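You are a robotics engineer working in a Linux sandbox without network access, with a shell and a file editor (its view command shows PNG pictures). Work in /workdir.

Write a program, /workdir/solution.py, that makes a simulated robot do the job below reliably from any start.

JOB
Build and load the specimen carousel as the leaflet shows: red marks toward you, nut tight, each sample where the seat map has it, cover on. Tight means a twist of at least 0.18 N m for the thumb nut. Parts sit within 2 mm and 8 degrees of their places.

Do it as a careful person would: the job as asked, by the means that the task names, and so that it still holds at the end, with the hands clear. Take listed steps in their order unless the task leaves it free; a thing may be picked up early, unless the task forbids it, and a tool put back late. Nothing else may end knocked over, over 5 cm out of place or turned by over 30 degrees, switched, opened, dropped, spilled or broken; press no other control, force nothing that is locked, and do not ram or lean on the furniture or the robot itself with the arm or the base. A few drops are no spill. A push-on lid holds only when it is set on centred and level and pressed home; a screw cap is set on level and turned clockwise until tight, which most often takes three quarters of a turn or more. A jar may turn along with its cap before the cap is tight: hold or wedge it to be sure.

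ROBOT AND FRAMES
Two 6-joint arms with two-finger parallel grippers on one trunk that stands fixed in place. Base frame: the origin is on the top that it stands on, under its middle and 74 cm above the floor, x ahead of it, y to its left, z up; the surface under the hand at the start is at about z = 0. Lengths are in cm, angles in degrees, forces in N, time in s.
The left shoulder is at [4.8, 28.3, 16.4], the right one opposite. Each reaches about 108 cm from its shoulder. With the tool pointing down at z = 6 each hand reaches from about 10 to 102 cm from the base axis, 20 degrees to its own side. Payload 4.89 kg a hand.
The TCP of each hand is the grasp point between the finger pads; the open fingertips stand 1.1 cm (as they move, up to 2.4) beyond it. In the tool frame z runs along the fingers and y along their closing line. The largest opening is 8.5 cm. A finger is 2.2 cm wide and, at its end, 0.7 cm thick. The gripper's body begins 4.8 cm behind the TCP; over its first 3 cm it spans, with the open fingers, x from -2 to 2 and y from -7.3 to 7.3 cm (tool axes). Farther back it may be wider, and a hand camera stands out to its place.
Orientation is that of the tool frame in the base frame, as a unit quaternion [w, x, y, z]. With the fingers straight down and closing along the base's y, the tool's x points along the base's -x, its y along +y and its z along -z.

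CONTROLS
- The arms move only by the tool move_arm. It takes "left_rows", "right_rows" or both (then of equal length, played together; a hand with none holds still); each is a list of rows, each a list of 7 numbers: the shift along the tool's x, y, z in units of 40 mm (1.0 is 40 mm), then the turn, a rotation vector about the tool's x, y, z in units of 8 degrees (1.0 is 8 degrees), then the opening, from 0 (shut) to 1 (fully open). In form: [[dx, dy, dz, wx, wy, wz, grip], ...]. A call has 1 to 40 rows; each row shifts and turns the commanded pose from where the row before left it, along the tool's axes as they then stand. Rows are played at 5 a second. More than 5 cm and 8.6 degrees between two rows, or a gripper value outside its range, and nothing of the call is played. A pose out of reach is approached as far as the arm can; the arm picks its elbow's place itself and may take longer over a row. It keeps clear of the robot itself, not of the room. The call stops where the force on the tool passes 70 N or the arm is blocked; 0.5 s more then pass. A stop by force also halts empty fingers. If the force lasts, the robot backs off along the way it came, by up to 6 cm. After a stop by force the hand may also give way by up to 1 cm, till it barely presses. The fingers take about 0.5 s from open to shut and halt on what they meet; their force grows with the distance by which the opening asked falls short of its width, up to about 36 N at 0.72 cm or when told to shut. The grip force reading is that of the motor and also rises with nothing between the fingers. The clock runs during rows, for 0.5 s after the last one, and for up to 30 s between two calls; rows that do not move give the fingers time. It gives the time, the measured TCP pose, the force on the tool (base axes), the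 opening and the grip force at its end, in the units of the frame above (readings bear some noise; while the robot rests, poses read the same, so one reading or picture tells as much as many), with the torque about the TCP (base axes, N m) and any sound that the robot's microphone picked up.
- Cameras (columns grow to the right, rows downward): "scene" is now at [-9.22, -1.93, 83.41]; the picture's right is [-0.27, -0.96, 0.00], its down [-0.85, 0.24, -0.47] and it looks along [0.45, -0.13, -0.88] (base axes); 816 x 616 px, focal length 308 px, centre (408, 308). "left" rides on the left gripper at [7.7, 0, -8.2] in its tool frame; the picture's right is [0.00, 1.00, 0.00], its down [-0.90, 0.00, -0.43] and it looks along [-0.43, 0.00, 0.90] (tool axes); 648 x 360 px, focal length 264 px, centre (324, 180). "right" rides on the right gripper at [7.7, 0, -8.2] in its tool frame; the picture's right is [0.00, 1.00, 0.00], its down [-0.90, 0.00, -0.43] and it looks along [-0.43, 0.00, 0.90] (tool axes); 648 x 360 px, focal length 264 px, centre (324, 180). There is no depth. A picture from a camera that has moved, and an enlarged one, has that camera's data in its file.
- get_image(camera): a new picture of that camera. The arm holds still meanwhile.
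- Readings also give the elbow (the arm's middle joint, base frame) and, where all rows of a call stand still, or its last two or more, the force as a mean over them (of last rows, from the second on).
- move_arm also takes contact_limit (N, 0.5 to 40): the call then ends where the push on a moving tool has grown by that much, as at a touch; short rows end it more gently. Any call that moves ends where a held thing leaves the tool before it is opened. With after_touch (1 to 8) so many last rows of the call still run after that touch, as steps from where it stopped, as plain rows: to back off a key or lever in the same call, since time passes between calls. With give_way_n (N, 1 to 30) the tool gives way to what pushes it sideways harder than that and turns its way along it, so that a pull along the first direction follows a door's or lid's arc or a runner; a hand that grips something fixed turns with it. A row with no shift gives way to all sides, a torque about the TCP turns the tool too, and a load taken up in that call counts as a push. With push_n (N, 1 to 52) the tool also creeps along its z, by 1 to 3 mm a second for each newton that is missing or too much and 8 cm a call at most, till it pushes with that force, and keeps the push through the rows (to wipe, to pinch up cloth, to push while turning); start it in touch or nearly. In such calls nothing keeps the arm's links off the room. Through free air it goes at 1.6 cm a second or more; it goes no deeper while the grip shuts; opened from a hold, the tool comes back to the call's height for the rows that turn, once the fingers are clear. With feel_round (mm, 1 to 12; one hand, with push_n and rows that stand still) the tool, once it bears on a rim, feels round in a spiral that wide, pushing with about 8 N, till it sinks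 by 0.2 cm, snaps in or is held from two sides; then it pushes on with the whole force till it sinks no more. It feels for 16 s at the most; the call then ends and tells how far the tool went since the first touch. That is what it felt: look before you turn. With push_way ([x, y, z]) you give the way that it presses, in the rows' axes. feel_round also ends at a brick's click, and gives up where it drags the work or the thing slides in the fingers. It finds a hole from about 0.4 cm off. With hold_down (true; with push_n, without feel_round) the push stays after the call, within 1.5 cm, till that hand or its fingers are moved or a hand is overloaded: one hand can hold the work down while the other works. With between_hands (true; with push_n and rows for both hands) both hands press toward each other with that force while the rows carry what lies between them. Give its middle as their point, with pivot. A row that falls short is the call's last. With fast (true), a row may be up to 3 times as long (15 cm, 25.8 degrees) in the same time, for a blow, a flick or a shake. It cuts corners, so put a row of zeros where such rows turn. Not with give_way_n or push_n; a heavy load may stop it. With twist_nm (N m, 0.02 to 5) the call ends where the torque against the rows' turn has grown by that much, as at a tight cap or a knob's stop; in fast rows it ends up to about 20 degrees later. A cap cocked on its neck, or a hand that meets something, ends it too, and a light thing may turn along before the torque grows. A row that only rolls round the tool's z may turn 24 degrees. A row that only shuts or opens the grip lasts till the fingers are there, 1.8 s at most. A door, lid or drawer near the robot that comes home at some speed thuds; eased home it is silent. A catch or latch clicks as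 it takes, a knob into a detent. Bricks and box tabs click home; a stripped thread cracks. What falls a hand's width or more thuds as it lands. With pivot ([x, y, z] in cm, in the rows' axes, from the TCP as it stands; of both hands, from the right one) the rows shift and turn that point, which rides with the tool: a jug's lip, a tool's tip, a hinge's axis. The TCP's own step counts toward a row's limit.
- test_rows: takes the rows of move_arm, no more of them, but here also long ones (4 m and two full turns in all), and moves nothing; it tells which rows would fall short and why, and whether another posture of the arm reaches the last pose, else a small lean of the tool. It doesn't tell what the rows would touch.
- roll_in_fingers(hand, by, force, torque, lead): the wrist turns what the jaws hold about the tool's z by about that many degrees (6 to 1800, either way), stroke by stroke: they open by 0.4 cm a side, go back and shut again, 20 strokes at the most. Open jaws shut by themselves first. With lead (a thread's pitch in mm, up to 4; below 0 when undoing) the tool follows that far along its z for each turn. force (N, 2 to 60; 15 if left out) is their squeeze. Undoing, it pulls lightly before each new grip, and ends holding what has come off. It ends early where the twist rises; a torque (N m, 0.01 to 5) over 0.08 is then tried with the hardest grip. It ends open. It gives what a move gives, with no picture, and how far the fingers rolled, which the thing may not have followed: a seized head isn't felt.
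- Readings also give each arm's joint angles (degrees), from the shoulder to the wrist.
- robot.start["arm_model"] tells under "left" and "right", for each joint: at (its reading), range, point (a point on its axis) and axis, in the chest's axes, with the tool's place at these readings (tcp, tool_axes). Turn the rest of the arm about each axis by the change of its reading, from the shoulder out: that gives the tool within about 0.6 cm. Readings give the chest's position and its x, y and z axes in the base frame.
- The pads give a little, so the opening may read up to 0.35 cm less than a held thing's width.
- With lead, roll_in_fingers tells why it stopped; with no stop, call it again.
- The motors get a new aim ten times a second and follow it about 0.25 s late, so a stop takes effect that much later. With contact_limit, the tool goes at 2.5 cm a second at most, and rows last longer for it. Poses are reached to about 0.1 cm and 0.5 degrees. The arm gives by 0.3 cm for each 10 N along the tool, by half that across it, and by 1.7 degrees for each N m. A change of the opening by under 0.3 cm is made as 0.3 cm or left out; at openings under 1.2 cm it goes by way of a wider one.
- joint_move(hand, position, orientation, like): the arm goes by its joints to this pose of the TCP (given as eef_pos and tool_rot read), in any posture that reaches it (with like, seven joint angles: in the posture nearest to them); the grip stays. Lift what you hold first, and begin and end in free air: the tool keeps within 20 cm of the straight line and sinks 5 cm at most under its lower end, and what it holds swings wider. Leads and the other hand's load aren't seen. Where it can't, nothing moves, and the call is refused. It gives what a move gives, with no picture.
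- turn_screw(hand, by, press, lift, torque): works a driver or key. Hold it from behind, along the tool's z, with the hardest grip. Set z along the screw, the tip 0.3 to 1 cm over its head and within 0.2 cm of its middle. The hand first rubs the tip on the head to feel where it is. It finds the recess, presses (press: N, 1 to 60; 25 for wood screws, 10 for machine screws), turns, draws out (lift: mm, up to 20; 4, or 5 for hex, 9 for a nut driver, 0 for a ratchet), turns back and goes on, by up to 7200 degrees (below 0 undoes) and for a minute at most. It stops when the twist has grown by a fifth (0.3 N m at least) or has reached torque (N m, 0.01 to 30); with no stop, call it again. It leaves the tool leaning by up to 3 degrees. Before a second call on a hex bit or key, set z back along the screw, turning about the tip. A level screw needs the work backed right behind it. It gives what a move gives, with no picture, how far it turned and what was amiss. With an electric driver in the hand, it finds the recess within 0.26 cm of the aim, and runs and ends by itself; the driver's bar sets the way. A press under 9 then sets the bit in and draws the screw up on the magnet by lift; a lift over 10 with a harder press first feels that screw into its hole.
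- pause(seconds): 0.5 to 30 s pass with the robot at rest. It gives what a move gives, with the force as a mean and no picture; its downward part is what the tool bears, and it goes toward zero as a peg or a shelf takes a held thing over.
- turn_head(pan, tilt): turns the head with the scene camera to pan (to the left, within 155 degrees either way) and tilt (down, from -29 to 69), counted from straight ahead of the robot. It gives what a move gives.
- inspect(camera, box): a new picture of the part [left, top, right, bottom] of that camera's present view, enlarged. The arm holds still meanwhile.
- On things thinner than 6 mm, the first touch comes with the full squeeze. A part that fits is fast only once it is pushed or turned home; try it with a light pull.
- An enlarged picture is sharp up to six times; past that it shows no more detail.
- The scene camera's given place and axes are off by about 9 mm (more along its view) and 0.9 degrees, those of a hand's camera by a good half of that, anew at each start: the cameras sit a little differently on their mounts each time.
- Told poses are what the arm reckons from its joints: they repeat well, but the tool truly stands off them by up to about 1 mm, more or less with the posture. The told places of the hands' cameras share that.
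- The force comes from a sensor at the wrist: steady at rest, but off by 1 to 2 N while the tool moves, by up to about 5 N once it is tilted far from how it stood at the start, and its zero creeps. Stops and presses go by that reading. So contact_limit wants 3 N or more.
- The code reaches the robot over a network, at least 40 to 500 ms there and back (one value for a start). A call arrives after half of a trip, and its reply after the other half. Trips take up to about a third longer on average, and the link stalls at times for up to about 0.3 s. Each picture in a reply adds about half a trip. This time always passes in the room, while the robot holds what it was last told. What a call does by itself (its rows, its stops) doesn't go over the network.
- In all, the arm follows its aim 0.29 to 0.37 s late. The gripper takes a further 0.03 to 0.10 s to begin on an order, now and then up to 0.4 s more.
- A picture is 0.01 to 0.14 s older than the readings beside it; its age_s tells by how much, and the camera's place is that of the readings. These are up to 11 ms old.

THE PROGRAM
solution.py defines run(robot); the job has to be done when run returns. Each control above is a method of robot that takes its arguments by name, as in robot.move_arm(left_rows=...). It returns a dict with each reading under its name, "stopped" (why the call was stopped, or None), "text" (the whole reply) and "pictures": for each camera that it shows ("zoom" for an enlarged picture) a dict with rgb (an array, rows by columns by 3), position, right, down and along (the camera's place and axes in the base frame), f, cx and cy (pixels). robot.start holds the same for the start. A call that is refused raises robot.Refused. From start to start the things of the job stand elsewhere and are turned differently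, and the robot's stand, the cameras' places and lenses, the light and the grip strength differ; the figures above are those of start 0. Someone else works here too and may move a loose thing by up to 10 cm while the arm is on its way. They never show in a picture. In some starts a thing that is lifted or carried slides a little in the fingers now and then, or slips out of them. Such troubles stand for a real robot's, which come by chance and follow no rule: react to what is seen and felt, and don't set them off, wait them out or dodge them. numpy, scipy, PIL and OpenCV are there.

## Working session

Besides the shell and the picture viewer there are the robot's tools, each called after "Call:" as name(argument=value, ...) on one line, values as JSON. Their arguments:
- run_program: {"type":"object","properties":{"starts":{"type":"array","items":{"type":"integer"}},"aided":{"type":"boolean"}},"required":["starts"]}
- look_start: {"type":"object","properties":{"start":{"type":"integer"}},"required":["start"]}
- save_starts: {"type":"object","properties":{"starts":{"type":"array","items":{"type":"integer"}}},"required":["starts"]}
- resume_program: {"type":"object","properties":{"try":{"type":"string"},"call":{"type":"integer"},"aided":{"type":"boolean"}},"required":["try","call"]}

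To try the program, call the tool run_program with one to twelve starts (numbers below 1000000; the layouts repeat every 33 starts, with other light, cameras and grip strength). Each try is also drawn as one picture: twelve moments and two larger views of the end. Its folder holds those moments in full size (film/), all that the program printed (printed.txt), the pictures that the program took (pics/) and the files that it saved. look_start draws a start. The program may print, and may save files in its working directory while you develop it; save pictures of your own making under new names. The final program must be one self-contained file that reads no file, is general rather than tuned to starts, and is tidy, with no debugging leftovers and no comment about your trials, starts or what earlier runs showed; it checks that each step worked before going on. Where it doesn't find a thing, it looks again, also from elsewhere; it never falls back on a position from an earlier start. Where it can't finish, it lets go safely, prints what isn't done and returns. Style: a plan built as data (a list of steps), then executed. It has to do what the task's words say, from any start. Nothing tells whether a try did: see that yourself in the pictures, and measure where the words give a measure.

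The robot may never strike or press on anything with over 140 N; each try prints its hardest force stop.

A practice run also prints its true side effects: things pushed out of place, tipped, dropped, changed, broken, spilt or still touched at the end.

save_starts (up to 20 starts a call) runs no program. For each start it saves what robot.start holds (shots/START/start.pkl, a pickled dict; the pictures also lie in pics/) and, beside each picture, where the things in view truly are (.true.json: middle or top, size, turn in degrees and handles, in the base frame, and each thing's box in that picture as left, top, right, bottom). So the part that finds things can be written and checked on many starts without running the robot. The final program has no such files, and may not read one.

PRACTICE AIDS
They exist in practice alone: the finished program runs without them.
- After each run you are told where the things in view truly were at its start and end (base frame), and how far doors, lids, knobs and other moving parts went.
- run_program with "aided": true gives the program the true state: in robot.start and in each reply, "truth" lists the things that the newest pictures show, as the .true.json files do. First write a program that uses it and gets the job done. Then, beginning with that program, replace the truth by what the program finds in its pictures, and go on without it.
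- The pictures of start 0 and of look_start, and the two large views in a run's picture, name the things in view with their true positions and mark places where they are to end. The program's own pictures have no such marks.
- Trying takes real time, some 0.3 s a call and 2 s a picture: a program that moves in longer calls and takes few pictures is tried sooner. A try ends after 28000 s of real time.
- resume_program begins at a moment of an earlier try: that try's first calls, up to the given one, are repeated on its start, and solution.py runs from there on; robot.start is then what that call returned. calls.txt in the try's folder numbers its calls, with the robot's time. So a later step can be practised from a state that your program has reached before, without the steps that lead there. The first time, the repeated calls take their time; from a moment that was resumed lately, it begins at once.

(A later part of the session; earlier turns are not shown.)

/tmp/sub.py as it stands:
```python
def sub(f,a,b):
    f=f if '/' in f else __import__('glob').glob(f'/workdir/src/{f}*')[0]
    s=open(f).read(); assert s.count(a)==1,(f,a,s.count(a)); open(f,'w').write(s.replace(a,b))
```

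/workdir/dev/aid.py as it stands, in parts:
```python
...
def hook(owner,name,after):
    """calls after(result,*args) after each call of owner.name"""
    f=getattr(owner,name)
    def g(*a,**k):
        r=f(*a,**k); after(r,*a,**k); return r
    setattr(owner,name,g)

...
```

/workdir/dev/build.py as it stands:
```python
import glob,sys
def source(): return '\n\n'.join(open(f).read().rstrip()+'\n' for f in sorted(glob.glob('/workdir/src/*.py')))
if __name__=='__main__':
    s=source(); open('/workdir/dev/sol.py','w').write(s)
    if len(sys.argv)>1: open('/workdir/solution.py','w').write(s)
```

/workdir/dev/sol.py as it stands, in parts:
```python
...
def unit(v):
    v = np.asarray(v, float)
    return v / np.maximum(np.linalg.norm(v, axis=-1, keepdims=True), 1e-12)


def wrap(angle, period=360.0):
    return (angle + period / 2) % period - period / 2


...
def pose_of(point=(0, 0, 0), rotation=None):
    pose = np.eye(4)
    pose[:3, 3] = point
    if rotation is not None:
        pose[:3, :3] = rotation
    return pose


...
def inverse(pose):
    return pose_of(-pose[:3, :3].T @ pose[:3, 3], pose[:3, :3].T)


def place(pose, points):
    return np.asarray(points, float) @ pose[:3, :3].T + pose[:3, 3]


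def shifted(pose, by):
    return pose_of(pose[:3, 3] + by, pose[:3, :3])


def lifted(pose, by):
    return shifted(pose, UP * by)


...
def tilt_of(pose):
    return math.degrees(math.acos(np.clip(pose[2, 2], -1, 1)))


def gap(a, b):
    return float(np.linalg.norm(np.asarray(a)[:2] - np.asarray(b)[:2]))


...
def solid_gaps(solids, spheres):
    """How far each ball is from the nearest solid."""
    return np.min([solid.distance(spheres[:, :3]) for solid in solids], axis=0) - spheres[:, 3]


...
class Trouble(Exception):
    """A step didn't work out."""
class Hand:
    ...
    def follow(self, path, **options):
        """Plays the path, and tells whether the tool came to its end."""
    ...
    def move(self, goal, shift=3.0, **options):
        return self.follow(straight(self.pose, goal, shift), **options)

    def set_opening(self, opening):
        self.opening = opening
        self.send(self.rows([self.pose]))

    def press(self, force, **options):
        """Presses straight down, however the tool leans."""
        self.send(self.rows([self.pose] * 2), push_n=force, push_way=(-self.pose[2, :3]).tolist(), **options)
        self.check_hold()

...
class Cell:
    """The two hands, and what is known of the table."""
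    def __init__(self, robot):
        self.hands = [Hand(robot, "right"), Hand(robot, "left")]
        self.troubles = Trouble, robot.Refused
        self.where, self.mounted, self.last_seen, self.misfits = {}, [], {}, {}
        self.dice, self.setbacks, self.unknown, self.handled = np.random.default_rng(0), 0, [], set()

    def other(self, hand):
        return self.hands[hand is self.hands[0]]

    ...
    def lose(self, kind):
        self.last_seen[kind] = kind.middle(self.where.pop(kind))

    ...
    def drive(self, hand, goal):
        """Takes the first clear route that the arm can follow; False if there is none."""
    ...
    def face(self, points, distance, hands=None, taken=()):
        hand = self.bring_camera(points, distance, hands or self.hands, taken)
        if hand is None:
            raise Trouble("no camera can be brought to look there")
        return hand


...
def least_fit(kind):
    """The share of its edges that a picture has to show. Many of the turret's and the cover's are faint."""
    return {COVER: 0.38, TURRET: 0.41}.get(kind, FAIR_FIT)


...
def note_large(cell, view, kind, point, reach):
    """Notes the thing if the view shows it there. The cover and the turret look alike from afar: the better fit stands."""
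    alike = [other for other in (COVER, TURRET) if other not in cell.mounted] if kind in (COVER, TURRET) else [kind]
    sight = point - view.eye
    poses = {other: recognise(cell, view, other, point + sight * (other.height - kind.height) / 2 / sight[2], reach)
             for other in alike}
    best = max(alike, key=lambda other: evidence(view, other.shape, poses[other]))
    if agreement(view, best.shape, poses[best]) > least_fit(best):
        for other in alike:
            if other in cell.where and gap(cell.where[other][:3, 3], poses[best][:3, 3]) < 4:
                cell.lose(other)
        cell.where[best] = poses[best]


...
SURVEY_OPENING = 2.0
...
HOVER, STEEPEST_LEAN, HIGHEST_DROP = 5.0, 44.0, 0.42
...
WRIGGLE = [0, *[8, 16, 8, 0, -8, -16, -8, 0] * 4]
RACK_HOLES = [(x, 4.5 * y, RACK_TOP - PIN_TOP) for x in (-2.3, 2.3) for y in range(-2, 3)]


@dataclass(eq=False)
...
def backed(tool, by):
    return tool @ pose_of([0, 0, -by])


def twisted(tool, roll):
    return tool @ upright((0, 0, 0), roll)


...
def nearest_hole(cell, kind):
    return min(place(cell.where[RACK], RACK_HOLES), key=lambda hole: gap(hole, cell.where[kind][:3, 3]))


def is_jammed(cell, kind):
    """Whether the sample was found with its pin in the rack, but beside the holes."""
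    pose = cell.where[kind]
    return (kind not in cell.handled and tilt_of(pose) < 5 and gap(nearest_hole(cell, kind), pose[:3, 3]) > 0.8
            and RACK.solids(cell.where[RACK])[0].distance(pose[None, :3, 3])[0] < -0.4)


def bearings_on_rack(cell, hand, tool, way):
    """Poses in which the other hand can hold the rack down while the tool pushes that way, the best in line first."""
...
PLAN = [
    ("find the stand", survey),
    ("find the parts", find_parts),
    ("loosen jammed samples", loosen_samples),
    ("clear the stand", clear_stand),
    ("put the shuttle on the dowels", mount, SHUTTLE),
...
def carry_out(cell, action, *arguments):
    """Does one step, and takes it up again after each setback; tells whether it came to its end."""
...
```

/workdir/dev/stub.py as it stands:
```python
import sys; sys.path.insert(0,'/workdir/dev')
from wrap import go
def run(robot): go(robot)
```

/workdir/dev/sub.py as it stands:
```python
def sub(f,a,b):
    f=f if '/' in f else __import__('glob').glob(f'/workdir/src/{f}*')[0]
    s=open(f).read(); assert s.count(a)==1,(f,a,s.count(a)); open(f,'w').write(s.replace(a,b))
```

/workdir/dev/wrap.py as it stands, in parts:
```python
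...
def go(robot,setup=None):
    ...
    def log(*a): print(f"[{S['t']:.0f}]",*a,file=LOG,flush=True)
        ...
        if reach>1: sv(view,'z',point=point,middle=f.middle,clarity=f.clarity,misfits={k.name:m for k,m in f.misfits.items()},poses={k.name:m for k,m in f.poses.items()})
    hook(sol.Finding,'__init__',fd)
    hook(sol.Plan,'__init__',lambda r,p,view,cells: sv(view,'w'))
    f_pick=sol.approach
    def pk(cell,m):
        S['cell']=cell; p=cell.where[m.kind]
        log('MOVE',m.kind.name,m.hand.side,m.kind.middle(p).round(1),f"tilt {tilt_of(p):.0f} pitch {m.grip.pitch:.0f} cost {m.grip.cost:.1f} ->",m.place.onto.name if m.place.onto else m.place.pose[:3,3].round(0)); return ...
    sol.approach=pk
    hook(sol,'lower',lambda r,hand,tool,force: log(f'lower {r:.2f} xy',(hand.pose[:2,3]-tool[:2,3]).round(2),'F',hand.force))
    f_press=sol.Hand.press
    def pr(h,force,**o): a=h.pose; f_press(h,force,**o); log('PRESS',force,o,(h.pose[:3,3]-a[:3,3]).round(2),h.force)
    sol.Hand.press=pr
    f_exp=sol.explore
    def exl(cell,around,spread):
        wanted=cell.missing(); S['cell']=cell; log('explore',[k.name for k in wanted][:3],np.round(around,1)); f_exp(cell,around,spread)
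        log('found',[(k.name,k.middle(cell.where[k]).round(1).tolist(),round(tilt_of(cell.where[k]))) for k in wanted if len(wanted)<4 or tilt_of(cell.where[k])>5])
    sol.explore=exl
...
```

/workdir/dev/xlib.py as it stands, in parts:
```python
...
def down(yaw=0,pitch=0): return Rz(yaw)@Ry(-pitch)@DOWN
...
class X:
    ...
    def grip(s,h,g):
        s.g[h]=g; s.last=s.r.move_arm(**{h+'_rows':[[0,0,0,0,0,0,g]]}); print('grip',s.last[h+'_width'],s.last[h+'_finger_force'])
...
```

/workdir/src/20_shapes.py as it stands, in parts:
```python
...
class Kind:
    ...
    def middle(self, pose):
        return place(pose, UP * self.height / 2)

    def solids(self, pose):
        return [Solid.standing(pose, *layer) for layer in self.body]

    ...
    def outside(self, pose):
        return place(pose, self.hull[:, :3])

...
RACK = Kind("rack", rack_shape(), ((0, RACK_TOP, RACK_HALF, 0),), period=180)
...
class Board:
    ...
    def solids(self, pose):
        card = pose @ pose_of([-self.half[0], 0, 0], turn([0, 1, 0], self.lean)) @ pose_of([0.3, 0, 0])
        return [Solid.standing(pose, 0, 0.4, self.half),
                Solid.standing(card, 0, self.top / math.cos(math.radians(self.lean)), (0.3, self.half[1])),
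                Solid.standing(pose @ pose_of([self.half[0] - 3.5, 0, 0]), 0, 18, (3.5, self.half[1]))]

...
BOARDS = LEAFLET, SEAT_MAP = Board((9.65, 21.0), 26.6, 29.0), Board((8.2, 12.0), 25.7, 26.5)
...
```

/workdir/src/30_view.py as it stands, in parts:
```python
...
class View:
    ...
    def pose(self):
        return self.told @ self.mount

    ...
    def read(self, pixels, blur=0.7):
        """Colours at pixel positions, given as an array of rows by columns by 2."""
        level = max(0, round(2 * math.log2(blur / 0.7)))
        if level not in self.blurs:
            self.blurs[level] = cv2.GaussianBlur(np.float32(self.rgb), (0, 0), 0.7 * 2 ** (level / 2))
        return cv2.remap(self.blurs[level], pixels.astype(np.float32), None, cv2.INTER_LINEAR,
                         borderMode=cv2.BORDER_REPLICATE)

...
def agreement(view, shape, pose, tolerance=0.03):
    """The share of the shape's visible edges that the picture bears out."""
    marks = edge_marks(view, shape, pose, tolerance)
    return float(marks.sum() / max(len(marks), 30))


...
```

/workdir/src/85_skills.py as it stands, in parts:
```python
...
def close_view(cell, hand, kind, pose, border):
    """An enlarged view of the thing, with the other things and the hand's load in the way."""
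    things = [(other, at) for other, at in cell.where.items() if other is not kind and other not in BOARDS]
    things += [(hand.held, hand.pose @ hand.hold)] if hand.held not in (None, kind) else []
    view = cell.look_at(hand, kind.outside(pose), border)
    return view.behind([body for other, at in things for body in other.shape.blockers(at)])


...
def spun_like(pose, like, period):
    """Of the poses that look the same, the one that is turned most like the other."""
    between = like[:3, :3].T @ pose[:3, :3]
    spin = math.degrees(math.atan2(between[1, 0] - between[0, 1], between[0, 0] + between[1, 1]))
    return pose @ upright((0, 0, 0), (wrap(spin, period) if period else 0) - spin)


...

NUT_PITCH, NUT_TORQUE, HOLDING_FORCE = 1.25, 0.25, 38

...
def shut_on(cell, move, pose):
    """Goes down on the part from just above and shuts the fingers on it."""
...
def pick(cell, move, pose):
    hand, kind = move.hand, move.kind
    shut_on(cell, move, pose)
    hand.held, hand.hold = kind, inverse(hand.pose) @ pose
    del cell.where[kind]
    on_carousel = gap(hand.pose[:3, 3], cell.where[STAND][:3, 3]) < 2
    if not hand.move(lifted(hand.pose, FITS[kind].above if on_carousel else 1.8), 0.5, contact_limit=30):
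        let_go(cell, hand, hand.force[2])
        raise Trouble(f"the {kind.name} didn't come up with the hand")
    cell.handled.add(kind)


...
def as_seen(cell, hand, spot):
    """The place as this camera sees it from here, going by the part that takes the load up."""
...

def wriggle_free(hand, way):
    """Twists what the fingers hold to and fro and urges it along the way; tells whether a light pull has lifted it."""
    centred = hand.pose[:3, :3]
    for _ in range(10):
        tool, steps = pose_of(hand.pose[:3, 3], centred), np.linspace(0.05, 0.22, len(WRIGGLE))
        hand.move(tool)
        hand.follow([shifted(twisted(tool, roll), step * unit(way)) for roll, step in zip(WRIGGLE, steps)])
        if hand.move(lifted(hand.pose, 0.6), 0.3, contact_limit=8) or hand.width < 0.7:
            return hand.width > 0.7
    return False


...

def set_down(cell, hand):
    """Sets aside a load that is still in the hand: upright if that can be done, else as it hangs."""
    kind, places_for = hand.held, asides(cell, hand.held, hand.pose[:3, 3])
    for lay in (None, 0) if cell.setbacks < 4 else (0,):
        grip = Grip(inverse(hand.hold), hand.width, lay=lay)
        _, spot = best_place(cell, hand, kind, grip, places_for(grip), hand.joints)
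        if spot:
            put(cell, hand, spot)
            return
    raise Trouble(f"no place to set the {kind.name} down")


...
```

Call:
resume_program(try="050_start131", call=79, aided=true)

```text
start 131: the program ran to its end; ended at 140 s after 6 calls; force stops 0; side effects: sc store is still touched; sc rhodonite is still touched; picture: runs/051_start131/film.png
truly, at the start (base frame, cm): stage shuttle middle [35.9, -0.2, 2.8], turned -80.0 degrees; height sleeve middle [39.9, -15.7, 0.6], turned 106.0 degrees; stub turret middle [27.0, -33.1, 1.0], turned -154.0 degrees; beam current cup middle [44.5, -14.9, 1.0], turned -78.0 degrees; garnet sample middle [20.2, -14.2, 1.0], turned 97.0 degrees; alumina sample middle [28.4, 32.5, 1.0], turned 10.0 degrees; malachite sample middle [14.6, 22.7, 1.0], turned -13.0 degrees; sulphur sample middle [16.5, -3.0, 1.0], turned -58.0 degrees; graphite sample middle [43.3, -5.1, 1.0], turned -146.0 degrees; rhodonite sample middle [20.4, 10.0, 1.9], turned -25.0 degrees; azurite sample middle [9.8, -9.8, 1.0], turned -37.0 degrees; carnelian sample middle [8.7, 21.4, 1.0], turned 10.0 degrees; fluorite sample middle [10.4, 2.7, 1.0], turned 88.0 degrees; dust cover middle [38.8, 16.6, 2.7], turned -6.0 degrees; thumb nut middle [40.8, -20.8, 0.6], turned 153.0 degrees; leaflet middle [57.3, -15.7, 13.3], turned -89.0 degrees
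truly, at the end (base frame, cm): stage shuttle middle [35.9, -0.2, 2.8], turned -80.0 degrees; height sleeve middle [39.9, -15.7, 0.6], turned 106.0 degrees; stub turret middle [27.0, -33.1, 1.0], turned -154.0 degrees; beam current cup middle [44.5, -14.9, 1.0], turned -78.0 degrees; garnet sample middle [20.2, -14.2, 1.0], turned 97.0 degrees; alumina sample middle [28.4, 32.5, 1.0], turned 10.0 degrees; malachite sample middle [8.1, 19.3, 0.9], turned 161.0 degrees; sulphur sample middle [16.5, -3.0, 1.0], turned -58.0 degrees; graphite sample middle [43.3, -5.1, 1.0], turned -146.0 degrees; rhodonite sample middle [20.5, 9.9, 1.9], turned -3.0 degrees; azurite sample middle [9.8, -9.8, 1.0], turned -37.0 degrees; carnelian sample middle [3.7, 22.2, 0.9], turned 80.0 degrees; fluorite sample middle [10.4, 2.7, 1.0], turned 88.0 degrees; dust cover middle [38.8, 16.6, 2.7], turned -6.0 degrees; thumb nut middle [40.8, -20.8, 0.6], turned 153.0 degrees; stub storage block middle [21.5, 16.2, 0.8], turned -68.0 degrees
[20.39  9.95  4.58] 1.15 [28.93 20.09  7.83] [-0.29 -0.51 -0.81] [ 0.87 -0.5   0.  ] [28.225 18.853  5.861] [0.9 0.9 2.4] [  -7.5  -13.3  145.5  108.6   62.1 -133.2]
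every row is in reach
[27.79 18.01  4.61] [1.  0.9 1.9] 1.995456191535057
[27.71 18.03  3.61] [0.8 1.1 2.9] None
[28.02 18.17  3.11] [ 3.9  7.7 21.4] None
```

```bash
cd /workdir/dev
cat > /tmp/e3.py <<'E'
import sys; sys.path.insert(0,'/workdir/dev')
from sub import sub
s=open('/workdir/src/85_skills.py').read()
a=s.index('def wriggle_free'); b=s.index('def set_down')
s=s[:a]+'''def wriggle(hand, way):
    """Twists what the fingers hold to and fro, and urges it along the way."""
    centred = hand.pose[:3, :3]
    for _ in range(6):
        tool, steps = pose_of(hand.pose[:3, 3], centred), np.linspace(0.05, 0.22, len(WRIGGLE))
        hand.move(tool)
        if not hand.follow([shifted(twisted(tool, roll), step * unit(way)) for roll, step in zip(WRIGGLE, steps)]) or hand.width < 0.7:
            return


def hold_rack(cell, hand, tool, way):
    """Has the other hand press the rack down, and gives that hand."""
    helper = cell.other(hand)
    helper.opening = SURVEY_OPENING
    holds = islice(bearings_on_rack(cell, hand, tool, way), 5)
    hold = next((hold for hold in holds if cell.drive(helper, backed(hold, 4))), None)
    if hold is None:
        raise Trouble("the other hand can't get at the rack")
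    helper.move(hold)
    unloaded = helper.force[2]
    helper.press(HOLDING_FORCE, hold_down=True)
    if helper.force[2] - unloaded < HOLDING_FORCE / 3:
        cell.lose(RACK)
        raise Trouble("the other hand doesn't bear on the rack")
    return helper


def loosen(cell, move, pose):
    """Works a jammed sample some way toward the nearest hole while the other hand holds the rack down.

    The rack creeps along by about half of the hand's way all the same, so it is drawn back to where it belongs.
    """
    hand, kind, tool, rack = move.hand, move.kind, pose @ move.grip.tool, cell.where[RACK]
    cell.racks_seen.append(rack)
    if len(cell.racks_seen) > MOST_WRIGGLES:
        raise Trouble(f"the {kind.name} stays jammed in the rack")
    way = (as_seen(cell, hand, move.place).pose - pose)[:3, 3] * [1, 1, 0]
    helper = hold_rack(cell, hand, tool, way)
    shut_on(cell, move, pose)
    wriggle(hand, way)
    helper.move(backed(helper.pose, HOVER), 1.0)
    if hand.width > 0.7:
        back = spun_like(cell.racks_seen[0], rack, RACK.period) @ inverse(rack)
        goal = back @ shifted(tool, (hand.pose - tool)[:3, 3] * [0.5, 0.5, 0])
        hand.move(lifted(goal, hand.pose[2, 3] - goal[2, 3]), 0.3, contact_limit=10)
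    hand.set_opening(move.grip.width + move.grip.spare)
    hand.move(backed(hand.pose, HOVER), 1.5)
    onlooker = cell.face(RACK.outside(rack), 20 + RACK.radius)
    view = close_view(cell, onlooker, RACK, rack, 2.5)
    cell.lose(RACK)
    cell.lose(kind)
    note_large(cell, view, RACK, RACK.middle(rack), 2.5)


'''+s[b:]
open('/workdir/src/85_skills.py','w').write(s)
sub('85','    cell.handled.add(kind)\n','')
sub('85','NUT_PITCH, NUT_TORQUE, HOLDING_FORCE = 1.25, 0.25, 38','NUT_PITCH, NUT_TORQUE = 1.25, 0.25\nHOLDING_FORCE, MOST_WRIGGLES = 38, 20')
sub('55','self.unknown, self.handled = np.random.default_rng(0), 0, [], set()','self.unknown, self.racks_seen = np.random.default_rng(0), 0, [], []')
sub('80','''"""Whether the sample was found with its pin in the rack, but beside the holes."""''','''"""Whether the sample has its pin in the rack, but beside the holes."""''')
sub('80','return (kind not in cell.handled and tilt_of(pose) < 5 and gap(nearest_hole(cell, kind), pose[:3, 3]) > 0.8','return (tilt_of(pose) < 5 and gap(nearest_hole(cell, kind), pose[:3, 3]) > 0.35')
sub('70','''    if agreement(view, best.shape, poses[best]) > least_fit(best):
''','''    boards = [solid for board in BOARDS for solid in board.solids(cell.where[board])]
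    in_the_open = solid_gaps(boards, np.array([[*best.middle(poses[best]), 1.5]]))[0] > 0
    if in_the_open and agreement(view, best.shape, poses[best]) > least_fit(best):
''')
E
python3 /tmp/e3.py; python3 build.py; grep -n "def find_boards" -A22 ../src/65_plan_view.py; grep -n "class Board" -A22 ../src/20_shapes.py; grep -n "def search" -A26 ../src/30_view.py; sed -n 1,14p ../runs/043_start98/log.txt | cut -c1-200
```

```text
73:def find_boards(views, stand):
74-    """The leaflet and, to its left, the seat map, which stand behind the stand and face it."""
75-    sights = [(view, table_colour(view, stand)) for view in views]
76-    return {board: match_pattern(sights, grid(place(stand, [29, left, 0]), (10, 18), 0.5), paper, board.rim(0.8),
77-                                 np.vstack([board.rim(-0.8), board.rim(-2.5)]), yaw_of(stand) + np.arange(-24, 25, 2))
78-            for board, left in zip(BOARDS, (-13, 28))}
79-
80-
81-PLAN_STEP = 0.2
82-SMALL_THING = Shape(0.1).ring(0.8, 1.7).ring(1.0, 1.7).ring(1.25, 1.7)
83-
84-
85-class Plan:
86-    """A view laid flat over the table, without the edges of the things already known."""
87-
88-    def __init__(self, view, cells):
89-        self.view, self.cells, self.fields = view, cells, {}
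90-        self.fresh = np.ones(view.rgb.shape[:2], np.uint8)
91-
92-    def erase(self, shape, pose):
93-        radius = max(2, round(0.35 * float(self.view.scale(pose[:3, 3]))))
94-        for pixel in np.rint(self.view.project(self.view.visible_edges(shape, pose)[0])).astype(int):
95-            cv2.circle(self.fresh, pixel.tolist(), radius, 0, -1)
203:class Board:
204-    """A card that leans back over its foot plate."""
205-    half: tuple
206-    top: float
207-    lean: float
208-
209-    def solids(self, pose):
210-        card = pose @ pose_of([-self.half[0], 0, 0], turn([0, 1, 0], self.lean)) @ pose_of([0.3, 0, 0])
211-        return [Solid.standing(pose, 0, 0.4, self.half),
212-                Solid.standing(card, 0, self.top / math.cos(math.radians(self.lean)), (0.3, self.half[1])),
213-                Solid.standing(pose @ pose_of([self.half[0] - 3.5, 0, 0]), 0, 18, (3.5, self.half[1]))]
214-
215-    def rim(self, inset):
216-        """Points that far inside the card's foot and sides."""
217-        depth, width = self.half
218-        foot = [[inset - depth, y, 0] for y in np.linspace(2 - width, width - 2, 16)]
219-        slope = math.tan(math.radians(self.lean))
220-        return np.array(foot + [[z * slope - depth, side * (width - inset), z] for z in CARD_LEVELS for side in (-1, 1)])
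221-
222-
223-CARD_LEVELS = (3, 6, 9, 12, 15, 18, 21, 24)
224-BOARDS = LEAFLET, SEAT_MAP = Board((9.65, 21.0), 26.6, 29.0), Board((8.2, 12.0), 25.7, 26.5)
225-
172:def search(view, shape, poses, reach, tolerance):
173-    """The one of the poses whose edges the picture bears out best, once slid on its level by up to reach."""
174-    middle = np.mean([place(pose, shape.middle) for pose in poses], 0)
175-    centre, stride = view.project(middle), max(1.0, tolerance * view.scale(middle) / 1.2)
176-    scale = view.scale(middle) / stride
177-    half = int(1.3 * scale * np.linalg.norm(shape.points - shape.middle, axis=1).max()) + 2
178-    slack = int(reach * scale) + 1
179-    window = np.dstack(np.indices([2 * (half + slack) + 1] * 2)[::-1]) - half - slack
180-    field = edge_field(view.read(centre + window * stride, 0.6 * stride), 1.2)
181-    best, found = -np.inf, poses[0]
182-    for pose in poses:
183-        points, tangents = view.visible_edges(shape, pose)
184-        if len(points) < 5:
185-            continue
186-        pixels = view.project(points)
187-        scores = correlate(field, (pixels - centre) / stride, view.project(points + 0.01 * tangents) - pixels, half)
188-        _, score, _, at = cv2.minMaxLoc(scores - CHANCE * len(points))
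189-        if score > best:
190-            anchor = points.mean(0)
191-            moved = view.on_level(view.project(anchor) + np.subtract(at, slack) * stride, anchor[2])
192-            best, found = score, shifted(pose, moved - anchor)
193-    return found
194-
195-
196-def fit(view, shape, pose, reach, shift=(1, 1, 0.001), swing=(0.01, 0.01, 30), finest=0.02):
197-    """Moves the pose till the shape's edges lie on the picture's.
198-
[48] ## Done: find the stand
[48] explore ['rack', 'shuttle', 'sleeve'] [25.4 -4.5  0. ]
[107] found []
[107] ## Done: find the parts
[107] MOVE rhodonite right [20.3  9.9  1.9] tilt 0 pitch 0 cost 0.0 -> rack
[126] examine v024_erhodonite d [ 0.11  0.04 -0.  ] r [-0.  -0.   0.8] ag 0.89 tilt 0 rhod:0.3 carn:3.3
[130] measure v025_mrack d [ 0.14  0.07 -0.05] r [-0.   0.   0.1] ag 0.86
[140] PRESS 35 {'hold_down': True} [ 0.08 -0.01 -0.47] [-3.4  0.8 27. ]
[147] STOP right stopped in row 2 (left hand): the held thing left the tool; the commanded pose is now the measured one w 1.54
[148] STOP right stopped in row 2 (left hand): the held thing left the tool; the commanded pose is now the measured one w 1.47
[224] STOP left stopped in row 4 (left hand): the held thing left the tool; the commanded pose is now the measured one w 1.95
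[224] explore ['rack', 'rhodonite'] [23.9 15.2  0.9]
[232] found [('rack', [24.0, 15.8, 0.9], 0), ('rhodonite', [21.7, 11.3, 1.9], 0)]
[232] ## Done: loosen jammed samples
```

```bash
cd /workdir/dev; cat > /tmp/e4.py <<'E'
import sys; sys.path.insert(0,'/workdir/dev')
from sub import sub
sub('85','''        if not hand.follow([shifted(twisted(tool, roll), step * unit(way)) for roll, step in zip(WRIGGLE, steps)]) or hand.width < 0.7:
''','''        hand.follow([shifted(twisted(tool, roll), step * unit(way)) for roll, step in zip(WRIGGLE, steps)])
        if hand.width < 0.7:
''')
sub('85','''    cell.racks_seen.append(rack)
    if len(cell.racks_seen) > MOST_WRIGGLES:
        raise Trouble(f"the {kind.name} stays jammed in the rack")
    way = (as_seen(cell, hand, move.place).pose - pose)[:3, 3] * [1, 1, 0]
''','''    way = (as_seen(cell, hand, move.place).pose - pose)[:3, 3] * [1, 1, 0]
    if np.linalg.norm(way) < HOLE_PLAY:
        cell.where[kind] = move.place.pose
        return
    cell.racks_seen.append(rack)
    if len(cell.racks_seen) > MOST_WRIGGLES:
        raise Trouble(f"the {kind.name} stays jammed in the rack")
''')
sub('80','pose[:3, 3]) > 0.35\n','pose[:3, 3]) > HOLE_PLAY\n')
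sub('80','for y in range(-2, 3)]\n','for y in range(-2, 3)]\nHOLE_PLAY = 0.35\n')
sub('/workdir/dev/wrap.py','''    hook(sol,'lower',''','''    def wr(r,h,way): log('WRIGGLED way',np.round(way,2),'at',h.pose[:3,3].round(2),'w',h.width,'F',h.force,[(t['name'][:8],t['centre'],t['yaw']) for t in (lambda T:(T.get('things') if isinstance(T,dict) else T) or ())(robot.get_image(camera=h.side).get('truth')) if t['name'][:7] in('sulphur','rhodoni','stub st') and (t['centre'][2]>1.5 or 'stor' in t['name'])])
    hook(sol,'wriggle',wr)
    hook(sol,'lower',''')
E
python3 /tmp/e4.py; python3 build.py; cat > ../solution.py <<'E'
import sys; sys.path.insert(0,'/workdir/dev')
from wrap import *
def part(robot):
    cell=sol.Cell(robot)
    for name,*step in sol.PLAN[:3]:
        print(name,sol.carry_out(cell,*step))
def run(robot): go(robot,part)
E
python3 -m pyflakes sol.py 2>&1 | head
```

```text
python3.13: No module named pyflakes
```

Call:
run_program(starts=[65,67], aided=true)

```text
start 65: the program ran to its end; ended at 336 s after 155 calls; force stops 0; side effects: none; picture: runs/052_start65/film.png
truly, at the start (base frame, cm): stage shuttle middle [35.9, -0.2, 2.8], turned -80.0 degrees; height sleeve middle [39.9, -15.7, 0.6], turned 106.0 degrees; stub turret middle [27.0, -33.1, 1.0], turned -154.0 degrees; beam current cup middle [44.5, -14.9, 1.0], turned -78.0 degrees; garnet sample middle [20.2, -14.2, 1.0], turned 97.0 degrees; alumina sample middle [28.4, 32.5, 1.0], turned 10.0 degrees; malachite sample middle [14.6, 22.7, 1.0], turned -13.0 degrees; sulphur sample middle [16.5, -3.0, 1.0], turned -58.0 degrees; graphite sample middle [43.3, -5.1, 1.0], turned -146.0 degrees; rhodonite sample middle [20.4, 9.9, 1.9], turned -26.0 degrees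; azurite sample middle [9.8, -9.8, 1.0], turned -37.0 degrees; carnelian sample middle [8.7, 21.4, 1.0], turned 10.0 degrees; fluorite sample middle [10.4, 2.7, 1.0], turned 88.0 degrees; dust cover middle [38.8, 16.6, 2.7], turned -6.0 degrees; thumb nut middle [40.8, -20.8, 0.6], turned 153.0 degrees; leaflet middle [57.3, -15.7, 13.3], turned -89.0 degrees
truly, at the end (base frame, cm): stage shuttle middle [35.9, -0.2, 2.8], turned -80.0 degrees; stub turret middle [27.0, -33.1, 1.0], turned -154.0 degrees; beam current cup middle [44.5, -14.9, 1.0], turned -78.0 degrees; garnet sample middle [20.2, -14.2, 1.0], turned 97.0 degrees; alumina sample middle [28.4, 32.5, 1.0], turned 10.0 degrees; malachite sample middle [14.6, 22.7, 1.0], turned -13.0 degrees; sulphur sample middle [16.5, -3.0, 1.0], turned -58.0 degrees; graphite sample middle [43.3, -5.1, 1.0], turned -146.0 degrees; rhodonite sample middle [22.3, 11.2, 1.9], turned -1.0 degrees; azurite sample middle [9.8, -9.8, 1.0], turned -37.0 degrees; carnelian sample middle [8.7, 21.4, 1.0], turned 10.0 degrees; fluorite sample middle [10.4, 2.7, 1.0], turned 88.0 degrees; dust cover middle [38.8, 16.6, 2.7], turned -6.0 degrees; thumb nut middle [40.8, -20.8, 0.6], turned 153.0 degrees; stub storage block middle [25.3, 15.3, 0.8], turned -99.0 degrees; seat map middle [57.5, 19.6, 12.8], turned -91.0 degrees
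find the stand True
find the parts True
loosen jammed samples True
END cpu 93 t 324

start 67: the program ran to its end; ended at 597 s after 264 calls; force stops 0; side effects: none; picture: runs/052_start67/film.png
truly, at the start (base frame, cm): stage shuttle middle [41.7, -10.7, 2.8], turned 6.0 degrees; height sleeve middle [29.0, -27.3, 0.6], turned -5.0 degrees; stub turret middle [25.5, -38.7, 1.0], turned 14.0 degrees; beam current cup middle [36.2, 19.5, 1.0], turned -102.0 degrees; garnet sample middle [25.5, -22.4, 1.0], turned -138.0 degrees; alumina sample middle [40.9, 20.8, 1.0], turned 106.0 degrees; malachite sample middle [35.6, 28.8, 1.0], turned -59.0 degrees; sulphur sample middle [26.5, 9.5, 1.9], turned 177.0 degrees; graphite sample middle [38.3, -2.2, 1.0], turned 163.0 degrees; carnelian sample middle [43.6, -2.3, 1.0], turned 43.0 degrees; fluorite sample middle [27.2, -0.4, 1.0], turned -109.0 degrees; dust cover middle [40.0, 7.5, 2.7], turned -90.0 degrees; thumb nut middle [34.8, -21.5, 0.6], turned 72.0 degrees; leaflet middle [57.4, -19.5, 13.3], turned -90.0 degrees; seat map middle [57.5, 17.8, 12.8], turned -90.0 degrees; leaflet middle [78.6, -9.5, 13.3], turned 90.0 degrees
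truly, at the end (base frame, cm): stage shuttle middle [41.7, -10.7, 2.8], turned 6.0 degrees; height sleeve middle [29.0, -27.3, 0.6], turned -5.0 degrees; stub turret middle [25.5, -38.7, 1.0], turned 14.0 degrees; beam current cup middle [36.2, 19.5, 1.0], turned -102.0 degrees; garnet sample middle [25.5, -22.4, 1.0], turned -138.0 degrees; alumina sample middle [40.9, 20.8, 1.0], turned 106.0 degrees; malachite sample middle [35.6, 28.8, 1.0], turned -59.0 degrees; sulphur sample middle [30.1, 5.5, 1.9], turned -132.0 degrees; graphite sample middle [38.3, -2.2, 1.0], turned 163.0 degrees; rhodonite sample middle [17.0, -7.5, 1.0], turned -75.0 degrees; azurite sample middle [13.4, -12.9, 1.0], turned 82.0 degrees; carnelian sample middle [43.6, -2.3, 1.0], turned 43.0 degrees; fluorite sample middle [28.5, -2.0, 1.0], turned -141.0 degrees; dust cover middle [43.3, 8.8, 2.7], turned -92.0 degrees; thumb nut middle [34.8, -21.5, 0.6], turned 72.0 degrees; stub storage block middle [28.0, 10.1, 0.8], turned -92.0 degrees
find the stand True
find the parts True
loosen jammed samples True
END cpu 159 t 582
```

```bash
cd /workdir; for s in 65 67; do echo "== $s"; cut -c1-260 runs/052_start$s/log.txt | grep -v "^\[[0-9]*\] measure"; done
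```

```text
== 65
[44] explore ['rack', 'shuttle', 'sleeve'] [25.5 -4.5  0. ]
[124] found []
[124] MOVE rhodonite right [20.3  9.9  1.9] tilt 0 pitch 0 cost 0.0 -> rack
[157] examine v028_erhodonite d [ 0.08 -0.01  0.  ] r [ 0.  -0.   0.1] ag 0.89 tilt 0 rhod:0.4 carn:3.2
[168] PRESS 38 {'hold_down': True} [ 0.1  -0.01 -0.54] [-3.8  0.2 25.6]
[220] WRIGGLED way [ 1.05  0.98 -0.  ] at [21.68 11.09  4.51] w 1.22 F [-9.7 -7.1 -0.1] [('rhodonit', [22.2, 10.5, 1.9], -2.0), ('stub sto', [24.9, 15.4, 0.8], -91.0)]
[233] explore ['rhodonite'] [20.4  9.9  1.9]
[236] found [('rhodonite', [21.8, 10.2, 1.9], 0)]
[236] MOVE rhodonite right [21.8 10.2  1.9] tilt 0 pitch 0 cost 0.0 -> rack
[243] examine v032_erhodonite d [ 0.08 -0.04  0.  ] r [-0.   0.   0.3] ag 0.88 tilt 0 rhod:0.2 carn:3.2
[254] PRESS 38 {'hold_down': True} [ 0.14  0.06 -0.45] [-3.6  1.4 28.3]
[307] WRIGGLED way [0.37 0.36 0.  ] at [22.92 10.96  4.57] w 1.22 F [-15.  -16.    5.2] [('rhodonit', [23.1, 10.7, 1.9], -5.0), ('stub sto', [25.9, 14.9, 0.8], -97.0)]
[308] STOP left stopped in row 2 (left hand): the held thing left the tool; the commanded pose is now the measured one w 2.01
[319] explore ['rhodonite'] [21.9 10.2  1.9]
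[324] found [('rhodonite', [22.2, 11.2, 1.9], 0)]
== 67
[46] explore ['rack', 'shuttle', 'sleeve'] [25.4 -9.5  0. ]
[190] found []
[190] MOVE sulphur right [26.5  9.5  1.9] tilt 0 pitch 0 cost 0.0 -> rack
[204] examine v038_esulphur d [ 0.01  0.04 -0.  ] r [-0.   0.  -0.2] ag 0.90 tilt 0 sulp:0.2 carn:5.9
[214] PRESS 38 {'hold_down': True} [ 0.29  0.02 -0.45] [-0.3 -0.6 28.9]
[268] STOP right stopped in row 29 (left hand): the held thing left the tool; the commanded pose is now the measured one w 1.33
[268] WRIGGLED way [ 1.9  -1.89 -0.  ] at [27.87  8.08  4.67] w 1.33 F [-1.7 -0.2 -0.1] [('sulphur ', [28.8, 8.8, 1.9], 175.0), ('stub sto', [27.6, 11.8, 0.8], -85.0)]
[269] STOP left stopped in row 3 (left hand): the held thing left the tool; the commanded pose is now the measured one w 2.08
[282] explore ['sulphur'] [26.5  9.6  1.9]
[284] found [('sulphur', [28.9, 10.0, 1.9], 0)]
[284] MOVE sulphur right [28.9 10.   1.9] tilt 0 pitch 0 cost 0.0 -> rack
[298] examine v045_esulphur d [ 0.05 -0.05 -0.  ] r [-0.   0.   1.3] ag 0.91 tilt 0 sulp:0.2 carn:5.9
[310] PRESS 38 {'hold_down': True} [ 0.12  0.08 -0.35] [-3.4  0.4 31.3]
[364] STOP right stopped in row 30 (left hand): the held thing left the tool; the commanded pose is now the measured one w 1.52
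[364] WRIGGLED way [ 1.55 -1.22  0.  ] at [30.55  8.7   4.59] w 1.52 F [-0.5 -0.3  0.4] [('sulphur ', [31.0, 9.5, 1.9], -174.0), ('stub sto', [29.0, 12.8, 0.8], -80.0)]
[366] STOP left stopped in row 6 (right hand): the held thing left the tool; the commanded pose is now the measured one w 2.0
[374] explore ['sulphur'] [28.9 10.   1.9]
[378] found [('sulphur', [30.7, 11.4, 1.9], 0)]
[378] MOVE sulphur right [30.7 11.4  1.9] tilt 0 pitch 0 cost 0.0 -> rack
[399] examine v053_esulphur d [ 0.07  0.01 -0.  ] r [ 0.   0.  -0.4] ag 0.86 tilt 0 sulp:0.3 alum:5.3
[412] PRESS 38 {'hold_down': True} [ 0.07  0.02 -0.41] [-7.4 -1.3 32.9]
[466] WRIGGLED way [ 1.18 -0.59  0.  ] at [32.38 10.91  4.63] w 1.52 F [-8.2  3.8  0.8] [('sulphur ', [32.4, 11.4, 1.9], -162.0), ('stub sto', [29.3, 14.5, 0.8], -69.0)]
[467] STOP left stopped in row 3 (left hand): the held thing left the tool; the commanded pose is now the measured one w 2.04
[477] explore ['sulphur'] [30.8 11.4  1.9]
[480] found [('sulphur', [28.7, 8.0, 1.9], 0)]
[480] MOVE sulphur right [28.7  8.   1.9] tilt 0 pitch 0 cost 0.0 -> rack
[501] examine v063_esulphur d [ 0.02  0.   -0.  ] r [-0.   0.  -0.4] ag 0.86 tilt 0 sulp:0.1 alum:5.1
[511] PRESS 38 {'hold_down': True} [ 0.18  0.   -0.45] [-2.2 -0.1 30.1]
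[564] WRIGGLED way [ 0.59 -0.52  0.  ] at [30.31  6.73  4.61] w 1.48 F [-2.2  2.1  0.1] [('sulphur ', [30.3, 6.8, 1.9], 177.0), ('stub sto', [27.8, 10.8, 0.8], -84.0)]
[579] explore ['rack', 'sulphur'] [25.9 16.2  0.9]
[582] found [('rack', [27.9, 10.1, 0.9], 0), ('sulphur', [30.0, 5.5, 1.9], 0)]
```

```bash
cd /workdir/dev; python3 - <<'E'
from sub import sub
sub('85','''    for _ in range(6):
        tool, steps''','''    for _ in range(4):
        tool, steps''')
E
python3 build.py x; head -20 ../solution.py; wc ../solution.py
```

```text
"""Builds and loads the specimen carousel."""

import copy
import math
from contextlib import suppress
from dataclasses import dataclass
from functools import cache, cached_property
from itertools import compress, islice, product, takewhile, zip_longest

import cv2
import numpy as np
from scipy.optimize import least_squares, linear_sum_assignment
from scipy.spatial.distance import cdist
from scipy.spatial.transform import Rotation


# ---------------------------------------------------------------- geometry
# Lengths are in cm and angles in degrees. A pose is a 4 x 4 matrix.

UP = np.array([0.0, 0.0, 1.0])
  2336  13474 109579 ../solution.py
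```

Call:
run_program(starts=[59,60,166])

```text
start 59: the program ran to its end; ended at 958 s after 497 calls; force stops 0; side effects: none; picture: runs/053_start59/film.png
truly, at the start (base frame, cm): stage shuttle middle [33.1, -17.0, 2.8], turned -1.0 degrees; height sleeve middle [38.2, -25.9, 0.6], turned -149.0 degrees; stub turret middle [20.6, -32.9, 1.0], turned -172.0 degrees; beam current cup middle [36.8, -5.3, 1.0], turned 161.0 degrees; garnet sample middle [12.7, 21.3, 1.0], turned 155.0 degrees; alumina sample middle [42.6, -10.3, 1.0], turned 41.0 degrees; malachite sample middle [15.3, -9.6, 1.0], turned 106.0 degrees; sulphur sample middle [23.0, -17.1, 1.0], turned 155.0 degrees; graphite sample middle [23.7, -22.1, 1.0], turned 141.0 degrees; rhodonite sample middle [34.3, 23.5, 1.0], turned -18.0 degrees; azurite sample middle [38.9, 19.7, 1.0], turned -112.0 degrees; carnelian sample middle [21.3, -4.7, 2.0], turned -93.0 degrees; fluorite sample middle [18.4, 8.9, 1.0], turned 97.0 degrees; dust cover middle [40.6, 10.1, 2.7], turned 94.0 degrees; thumb nut middle [12.1, -4.7, 0.6], turned -112.0 degrees; leaflet middle [56.1, -20.6, 13.3], turned -90.0 degrees
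truly, at the end (base frame, cm): stage shuttle middle [25.5, -9.5, 6.3], turned -90.0 degrees; stub turret middle [25.5, -9.5, 7.1], turned -89.0 degrees; beam current cup middle [21.3, -9.6, 7.2], turned 131.0 degrees; garnet sample middle [22.1, -12.1, 7.2], turned 147.0 degrees; alumina sample middle [24.3, -13.6, 7.2], turned 117.0 degrees; malachite sample middle [26.9, -13.6, 7.2], turned 91.0 degrees; sulphur sample middle [29.0, -12.0, 7.2], turned -162.0 degrees; graphite sample middle [29.8, -9.5, 7.2], turned 126.0 degrees; rhodonite sample middle [29.0, -7.0, 7.2], turned -91.0 degrees; azurite sample middle [26.8, -5.4, 7.2], turned -88.0 degrees; carnelian sample middle [24.2, -5.5, 7.2], turned 180.0 degrees; fluorite sample middle [22.1, -7.0, 7.2], turned 91.0 degrees; dust cover middle [25.5, -9.6, 9.0], turned 65.0 degrees; thumb nut middle [25.5, -9.5, 8.7], turned -103.0 degrees; stub storage block middle [26.6, 11.9, 0.8], turned -90.0 degrees; leaflet middle [56.1, -20.6, 13.3], turned -90.0 degrees
Done: find the stand
Done: find the parts
Done: loosen jammed samples
Done: clear the stand
Done: put the shuttle on the dowels
Done: put the sleeve on the post
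Done: put the turret on the post
Done: screw the thumb nut tight
Done: put the beam current cup in seat 1
Done: put the garnet in seat 2
Done: put the alumina in seat 3
Done: put the malachite in seat 4
Done: put the sulphur in seat 5
Done: put the graphite in seat 6
Done: put the rhodonite in seat 7
Done: put the azurite in seat 8
Done: put the carnelian in seat 9
Setback: the fluorite sits badly in the fingers
Setback: the fluorite isn't where it was
Done: put the fluorite in seat 10
Done: check the seats
Done: put the cover on
Done: take the hands clear

start 60: the program ran to its end; ended at 823 s after 372 calls; force stops 0; side effects: none; picture: runs/053_start60/film.png
truly, at the start (base frame, cm): stage shuttle middle [36.1, -22.8, 2.8], turned 97.0 degrees; height sleeve middle [14.5, -7.3, 0.6], turned -142.0 degrees; stub turret middle [23.6, -36.8, 1.0], turned -113.0 degrees; beam current cup middle [44.1, -6.2, 1.0], turned 28.0 degrees; garnet sample middle [39.3, 27.6, 1.0], turned -136.0 degrees; alumina sample middle [17.6, -17.1, 1.0], turned 76.0 degrees; malachite sample middle [29.5, 34.2, 1.0], turned -115.0 degrees; sulphur sample middle [43.5, 28.9, 1.0], turned -81.0 degrees; graphite sample middle [41.0, -14.0, 1.0], turned 168.0 degrees; rhodonite sample middle [12.9, 1.9, 1.0], turned -176.0 degrees; azurite sample middle [23.9, 32.5, 1.0], turned -102.0 degrees; carnelian sample middle [17.7, 9.0, 1.0], turned -52.0 degrees; fluorite sample middle [6.1, 16.3, 1.0], turned -163.0 degrees; dust cover middle [40.0, 12.5, 2.7], turned -90.0 degrees; thumb nut middle [38.7, -4.2, 0.6], turned 168.0 degrees; leaflet middle [57.4, -14.5, 13.3], turned -90.0 degrees
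truly, at the end (base frame, cm): stage shuttle middle [25.5, -4.5, 6.3], turned -91.0 degrees; stub turret middle [25.5, -4.5, 7.1], turned -92.0 degrees; beam current cup middle [21.3, -4.4, 7.2], turned 13.0 degrees; garnet sample middle [22.0, -6.9, 7.2], turned 88.0 degrees; alumina sample middle [24.1, -8.5, 7.2], turned 104.0 degrees; malachite sample middle [26.7, -8.6, 7.2], turned 180.0 degrees; sulphur sample middle [28.9, -7.1, 7.2], turned 124.0 degrees; graphite sample middle [29.8, -4.6, 7.2], turned -148.0 degrees; rhodonite sample middle [29.1, -2.1, 7.2], turned -90.0 degrees; azurite sample middle [27.0, -0.4, 7.2], turned -162.0 degrees; carnelian sample middle [24.3, -0.4, 7.2], turned -2.0 degrees; fluorite sample middle [22.1, -1.9, 7.2], turned -152.0 degrees; dust cover middle [25.6, -4.5, 9.0], turned -91.0 degrees; thumb nut middle [25.5, -4.5, 8.7], turned 143.0 degrees; stub storage block middle [26.5, 17.0, 0.8], turned -90.0 degrees; leaflet middle [57.4, -14.5, 13.3], turned -90.0 degrees
Done: find the stand
Done: find the parts
Done: loosen jammed samples
Done: clear the stand
Done: put the shuttle on the dowels
Done: put the sleeve on the post
Done: put the turret on the post
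Done: screw the thumb nut tight
Done: put the beam current cup in seat 1
Done: put the garnet in seat 2
Done: put the alumina in seat 3
Done: put the malachite in seat 4
Done: put the sulphur in seat 5
Done: put the graphite in seat 6
Done: put the rhodonite in seat 7
Done: put the azurite in seat 8
Done: put the carnelian in seat 9
Done: put the fluorite in seat 10
Done: check the seats
Done: put the cover on
Done: take the hands clear

start 166: the program ran to its end; ended at 1435 s after 646 calls; force stops 0; side effects: none; picture: runs/053_start166/film.png
truly, at the start (base frame, cm): stage shuttle middle [41.7, -10.7, 2.8], turned 6.0 degrees; height sleeve middle [29.0, -27.3, 0.6], turned -5.0 degrees; stub turret middle [25.5, -38.7, 1.0], turned 14.0 degrees; beam current cup middle [36.2, 19.5, 1.0], turned -102.0 degrees; garnet sample middle [25.5, -22.4, 1.0], turned -138.0 degrees; alumina sample middle [40.9, 20.9, 1.0], turned 106.0 degrees; malachite sample middle [35.6, 28.8, 1.0], turned -59.0 degrees; sulphur sample middle [26.5, 9.5, 1.9], turned 177.0 degrees; graphite sample middle [38.3, -2.2, 1.0], turned 163.0 degrees; carnelian sample middle [43.6, -2.2, 1.0], turned 43.0 degrees; fluorite sample middle [27.2, -0.4, 1.0], turned -109.0 degrees; dust cover middle [40.0, 7.5, 2.7], turned -90.0 degrees; thumb nut middle [34.8, -21.5, 0.6], turned 72.0 degrees; leaflet middle [57.4, -19.5, 13.3], turned -90.0 degrees; seat map middle [57.5, 17.8, 12.8], turned -90.0 degrees; leaflet middle [78.6, -9.5, 13.3], turned 90.0 degrees
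truly, at the end (base frame, cm): stage shuttle middle [25.5, -9.5, 6.3], turned -89.0 degrees; stub turret middle [25.5, -9.5, 7.1], turned -89.0 degrees; beam current cup middle [21.2, -9.6, 7.2], turned -147.0 degrees; garnet sample middle [22.1, -12.1, 7.2], turned -150.0 degrees; alumina sample middle [24.3, -13.6, 7.2], turned 93.0 degrees; malachite sample middle [26.9, -13.6, 7.2], turned -88.0 degrees; sulphur sample middle [29.1, -12.0, 7.2], turned -17.0 degrees; graphite sample middle [29.9, -9.4, 7.2], turned -150.0 degrees; rhodonite sample middle [29.0, -6.9, 7.2], turned -91.0 degrees; azurite sample middle [26.8, -5.4, 7.2], turned 54.0 degrees; carnelian sample middle [24.1, -5.4, 7.2], turned 91.0 degrees; fluorite sample middle [22.0, -7.0, 7.2], turned -149.0 degrees; dust cover middle [25.5, -9.5, 9.0], turned -120.0 degrees; thumb nut middle [25.5, -9.5, 8.7], turned 49.0 degrees; stub storage block middle [26.3, 12.2, 0.8], turned -83.0 degrees; leaflet middle [57.4, -19.5, 13.3], turned -90.0 degrees
Done: find the stand
Done: find the parts
Done: loosen jammed samples
Setback: the fluorite isn't where it was
Setback: the fluorite isn't where it was
Done: clear the stand
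Setback: the shuttle slipped out of the fingers
Done: put the shuttle on the dowels
Done: put the sleeve on the post
Done: put the turret on the post
Done: screw the thumb nut tight
Done: put the beam current cup in seat 1
Done: put the garnet in seat 2
Done: put the alumina in seat 3
Done: put the malachite in seat 4
Done: put the sulphur in seat 5
Done: put the graphite in seat 6
Done: put the rhodonite in seat 7
Done: put the azurite in seat 8
Done: put the carnelian in seat 9
Done: put the fluorite in seat 10
Done: check the seats
Done: put the cover on
Done: take the hands clear
```

View /workdir/runs/053_start166/film.png

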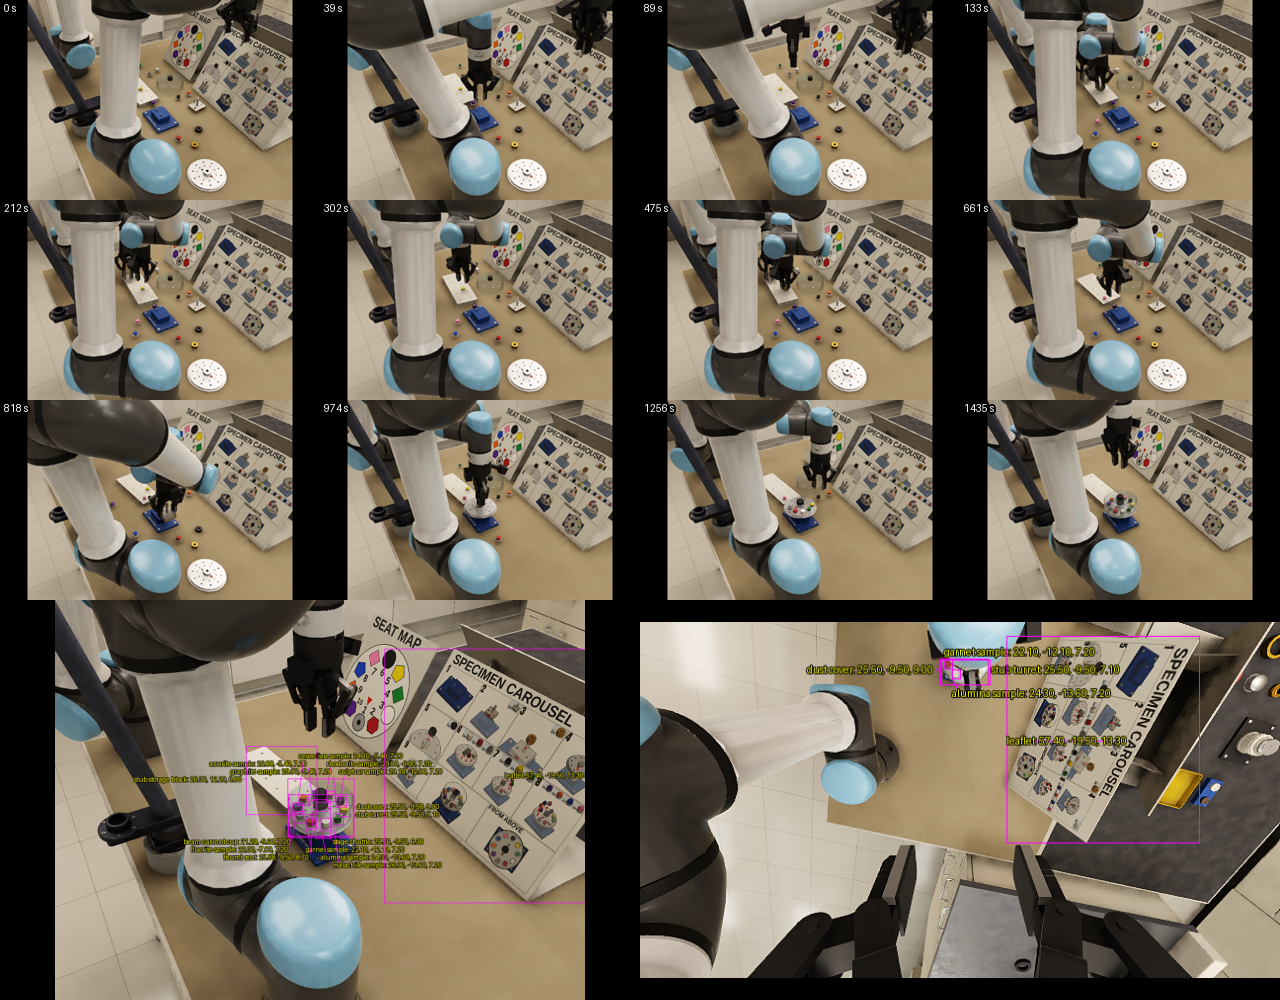

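```bash
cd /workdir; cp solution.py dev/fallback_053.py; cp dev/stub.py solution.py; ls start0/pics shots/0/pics
```

```text
shots/0/pics:
000_left.json
000_left.png
000_left.true.json
000_right.json
000_right.png
000_right.true.json
000_scene.json
000_scene.png
000_scene.true.json

start0/pics:
000_left.json
000_left.png
000_right.json
000_right.png
000_scene.json
000_scene.png
```

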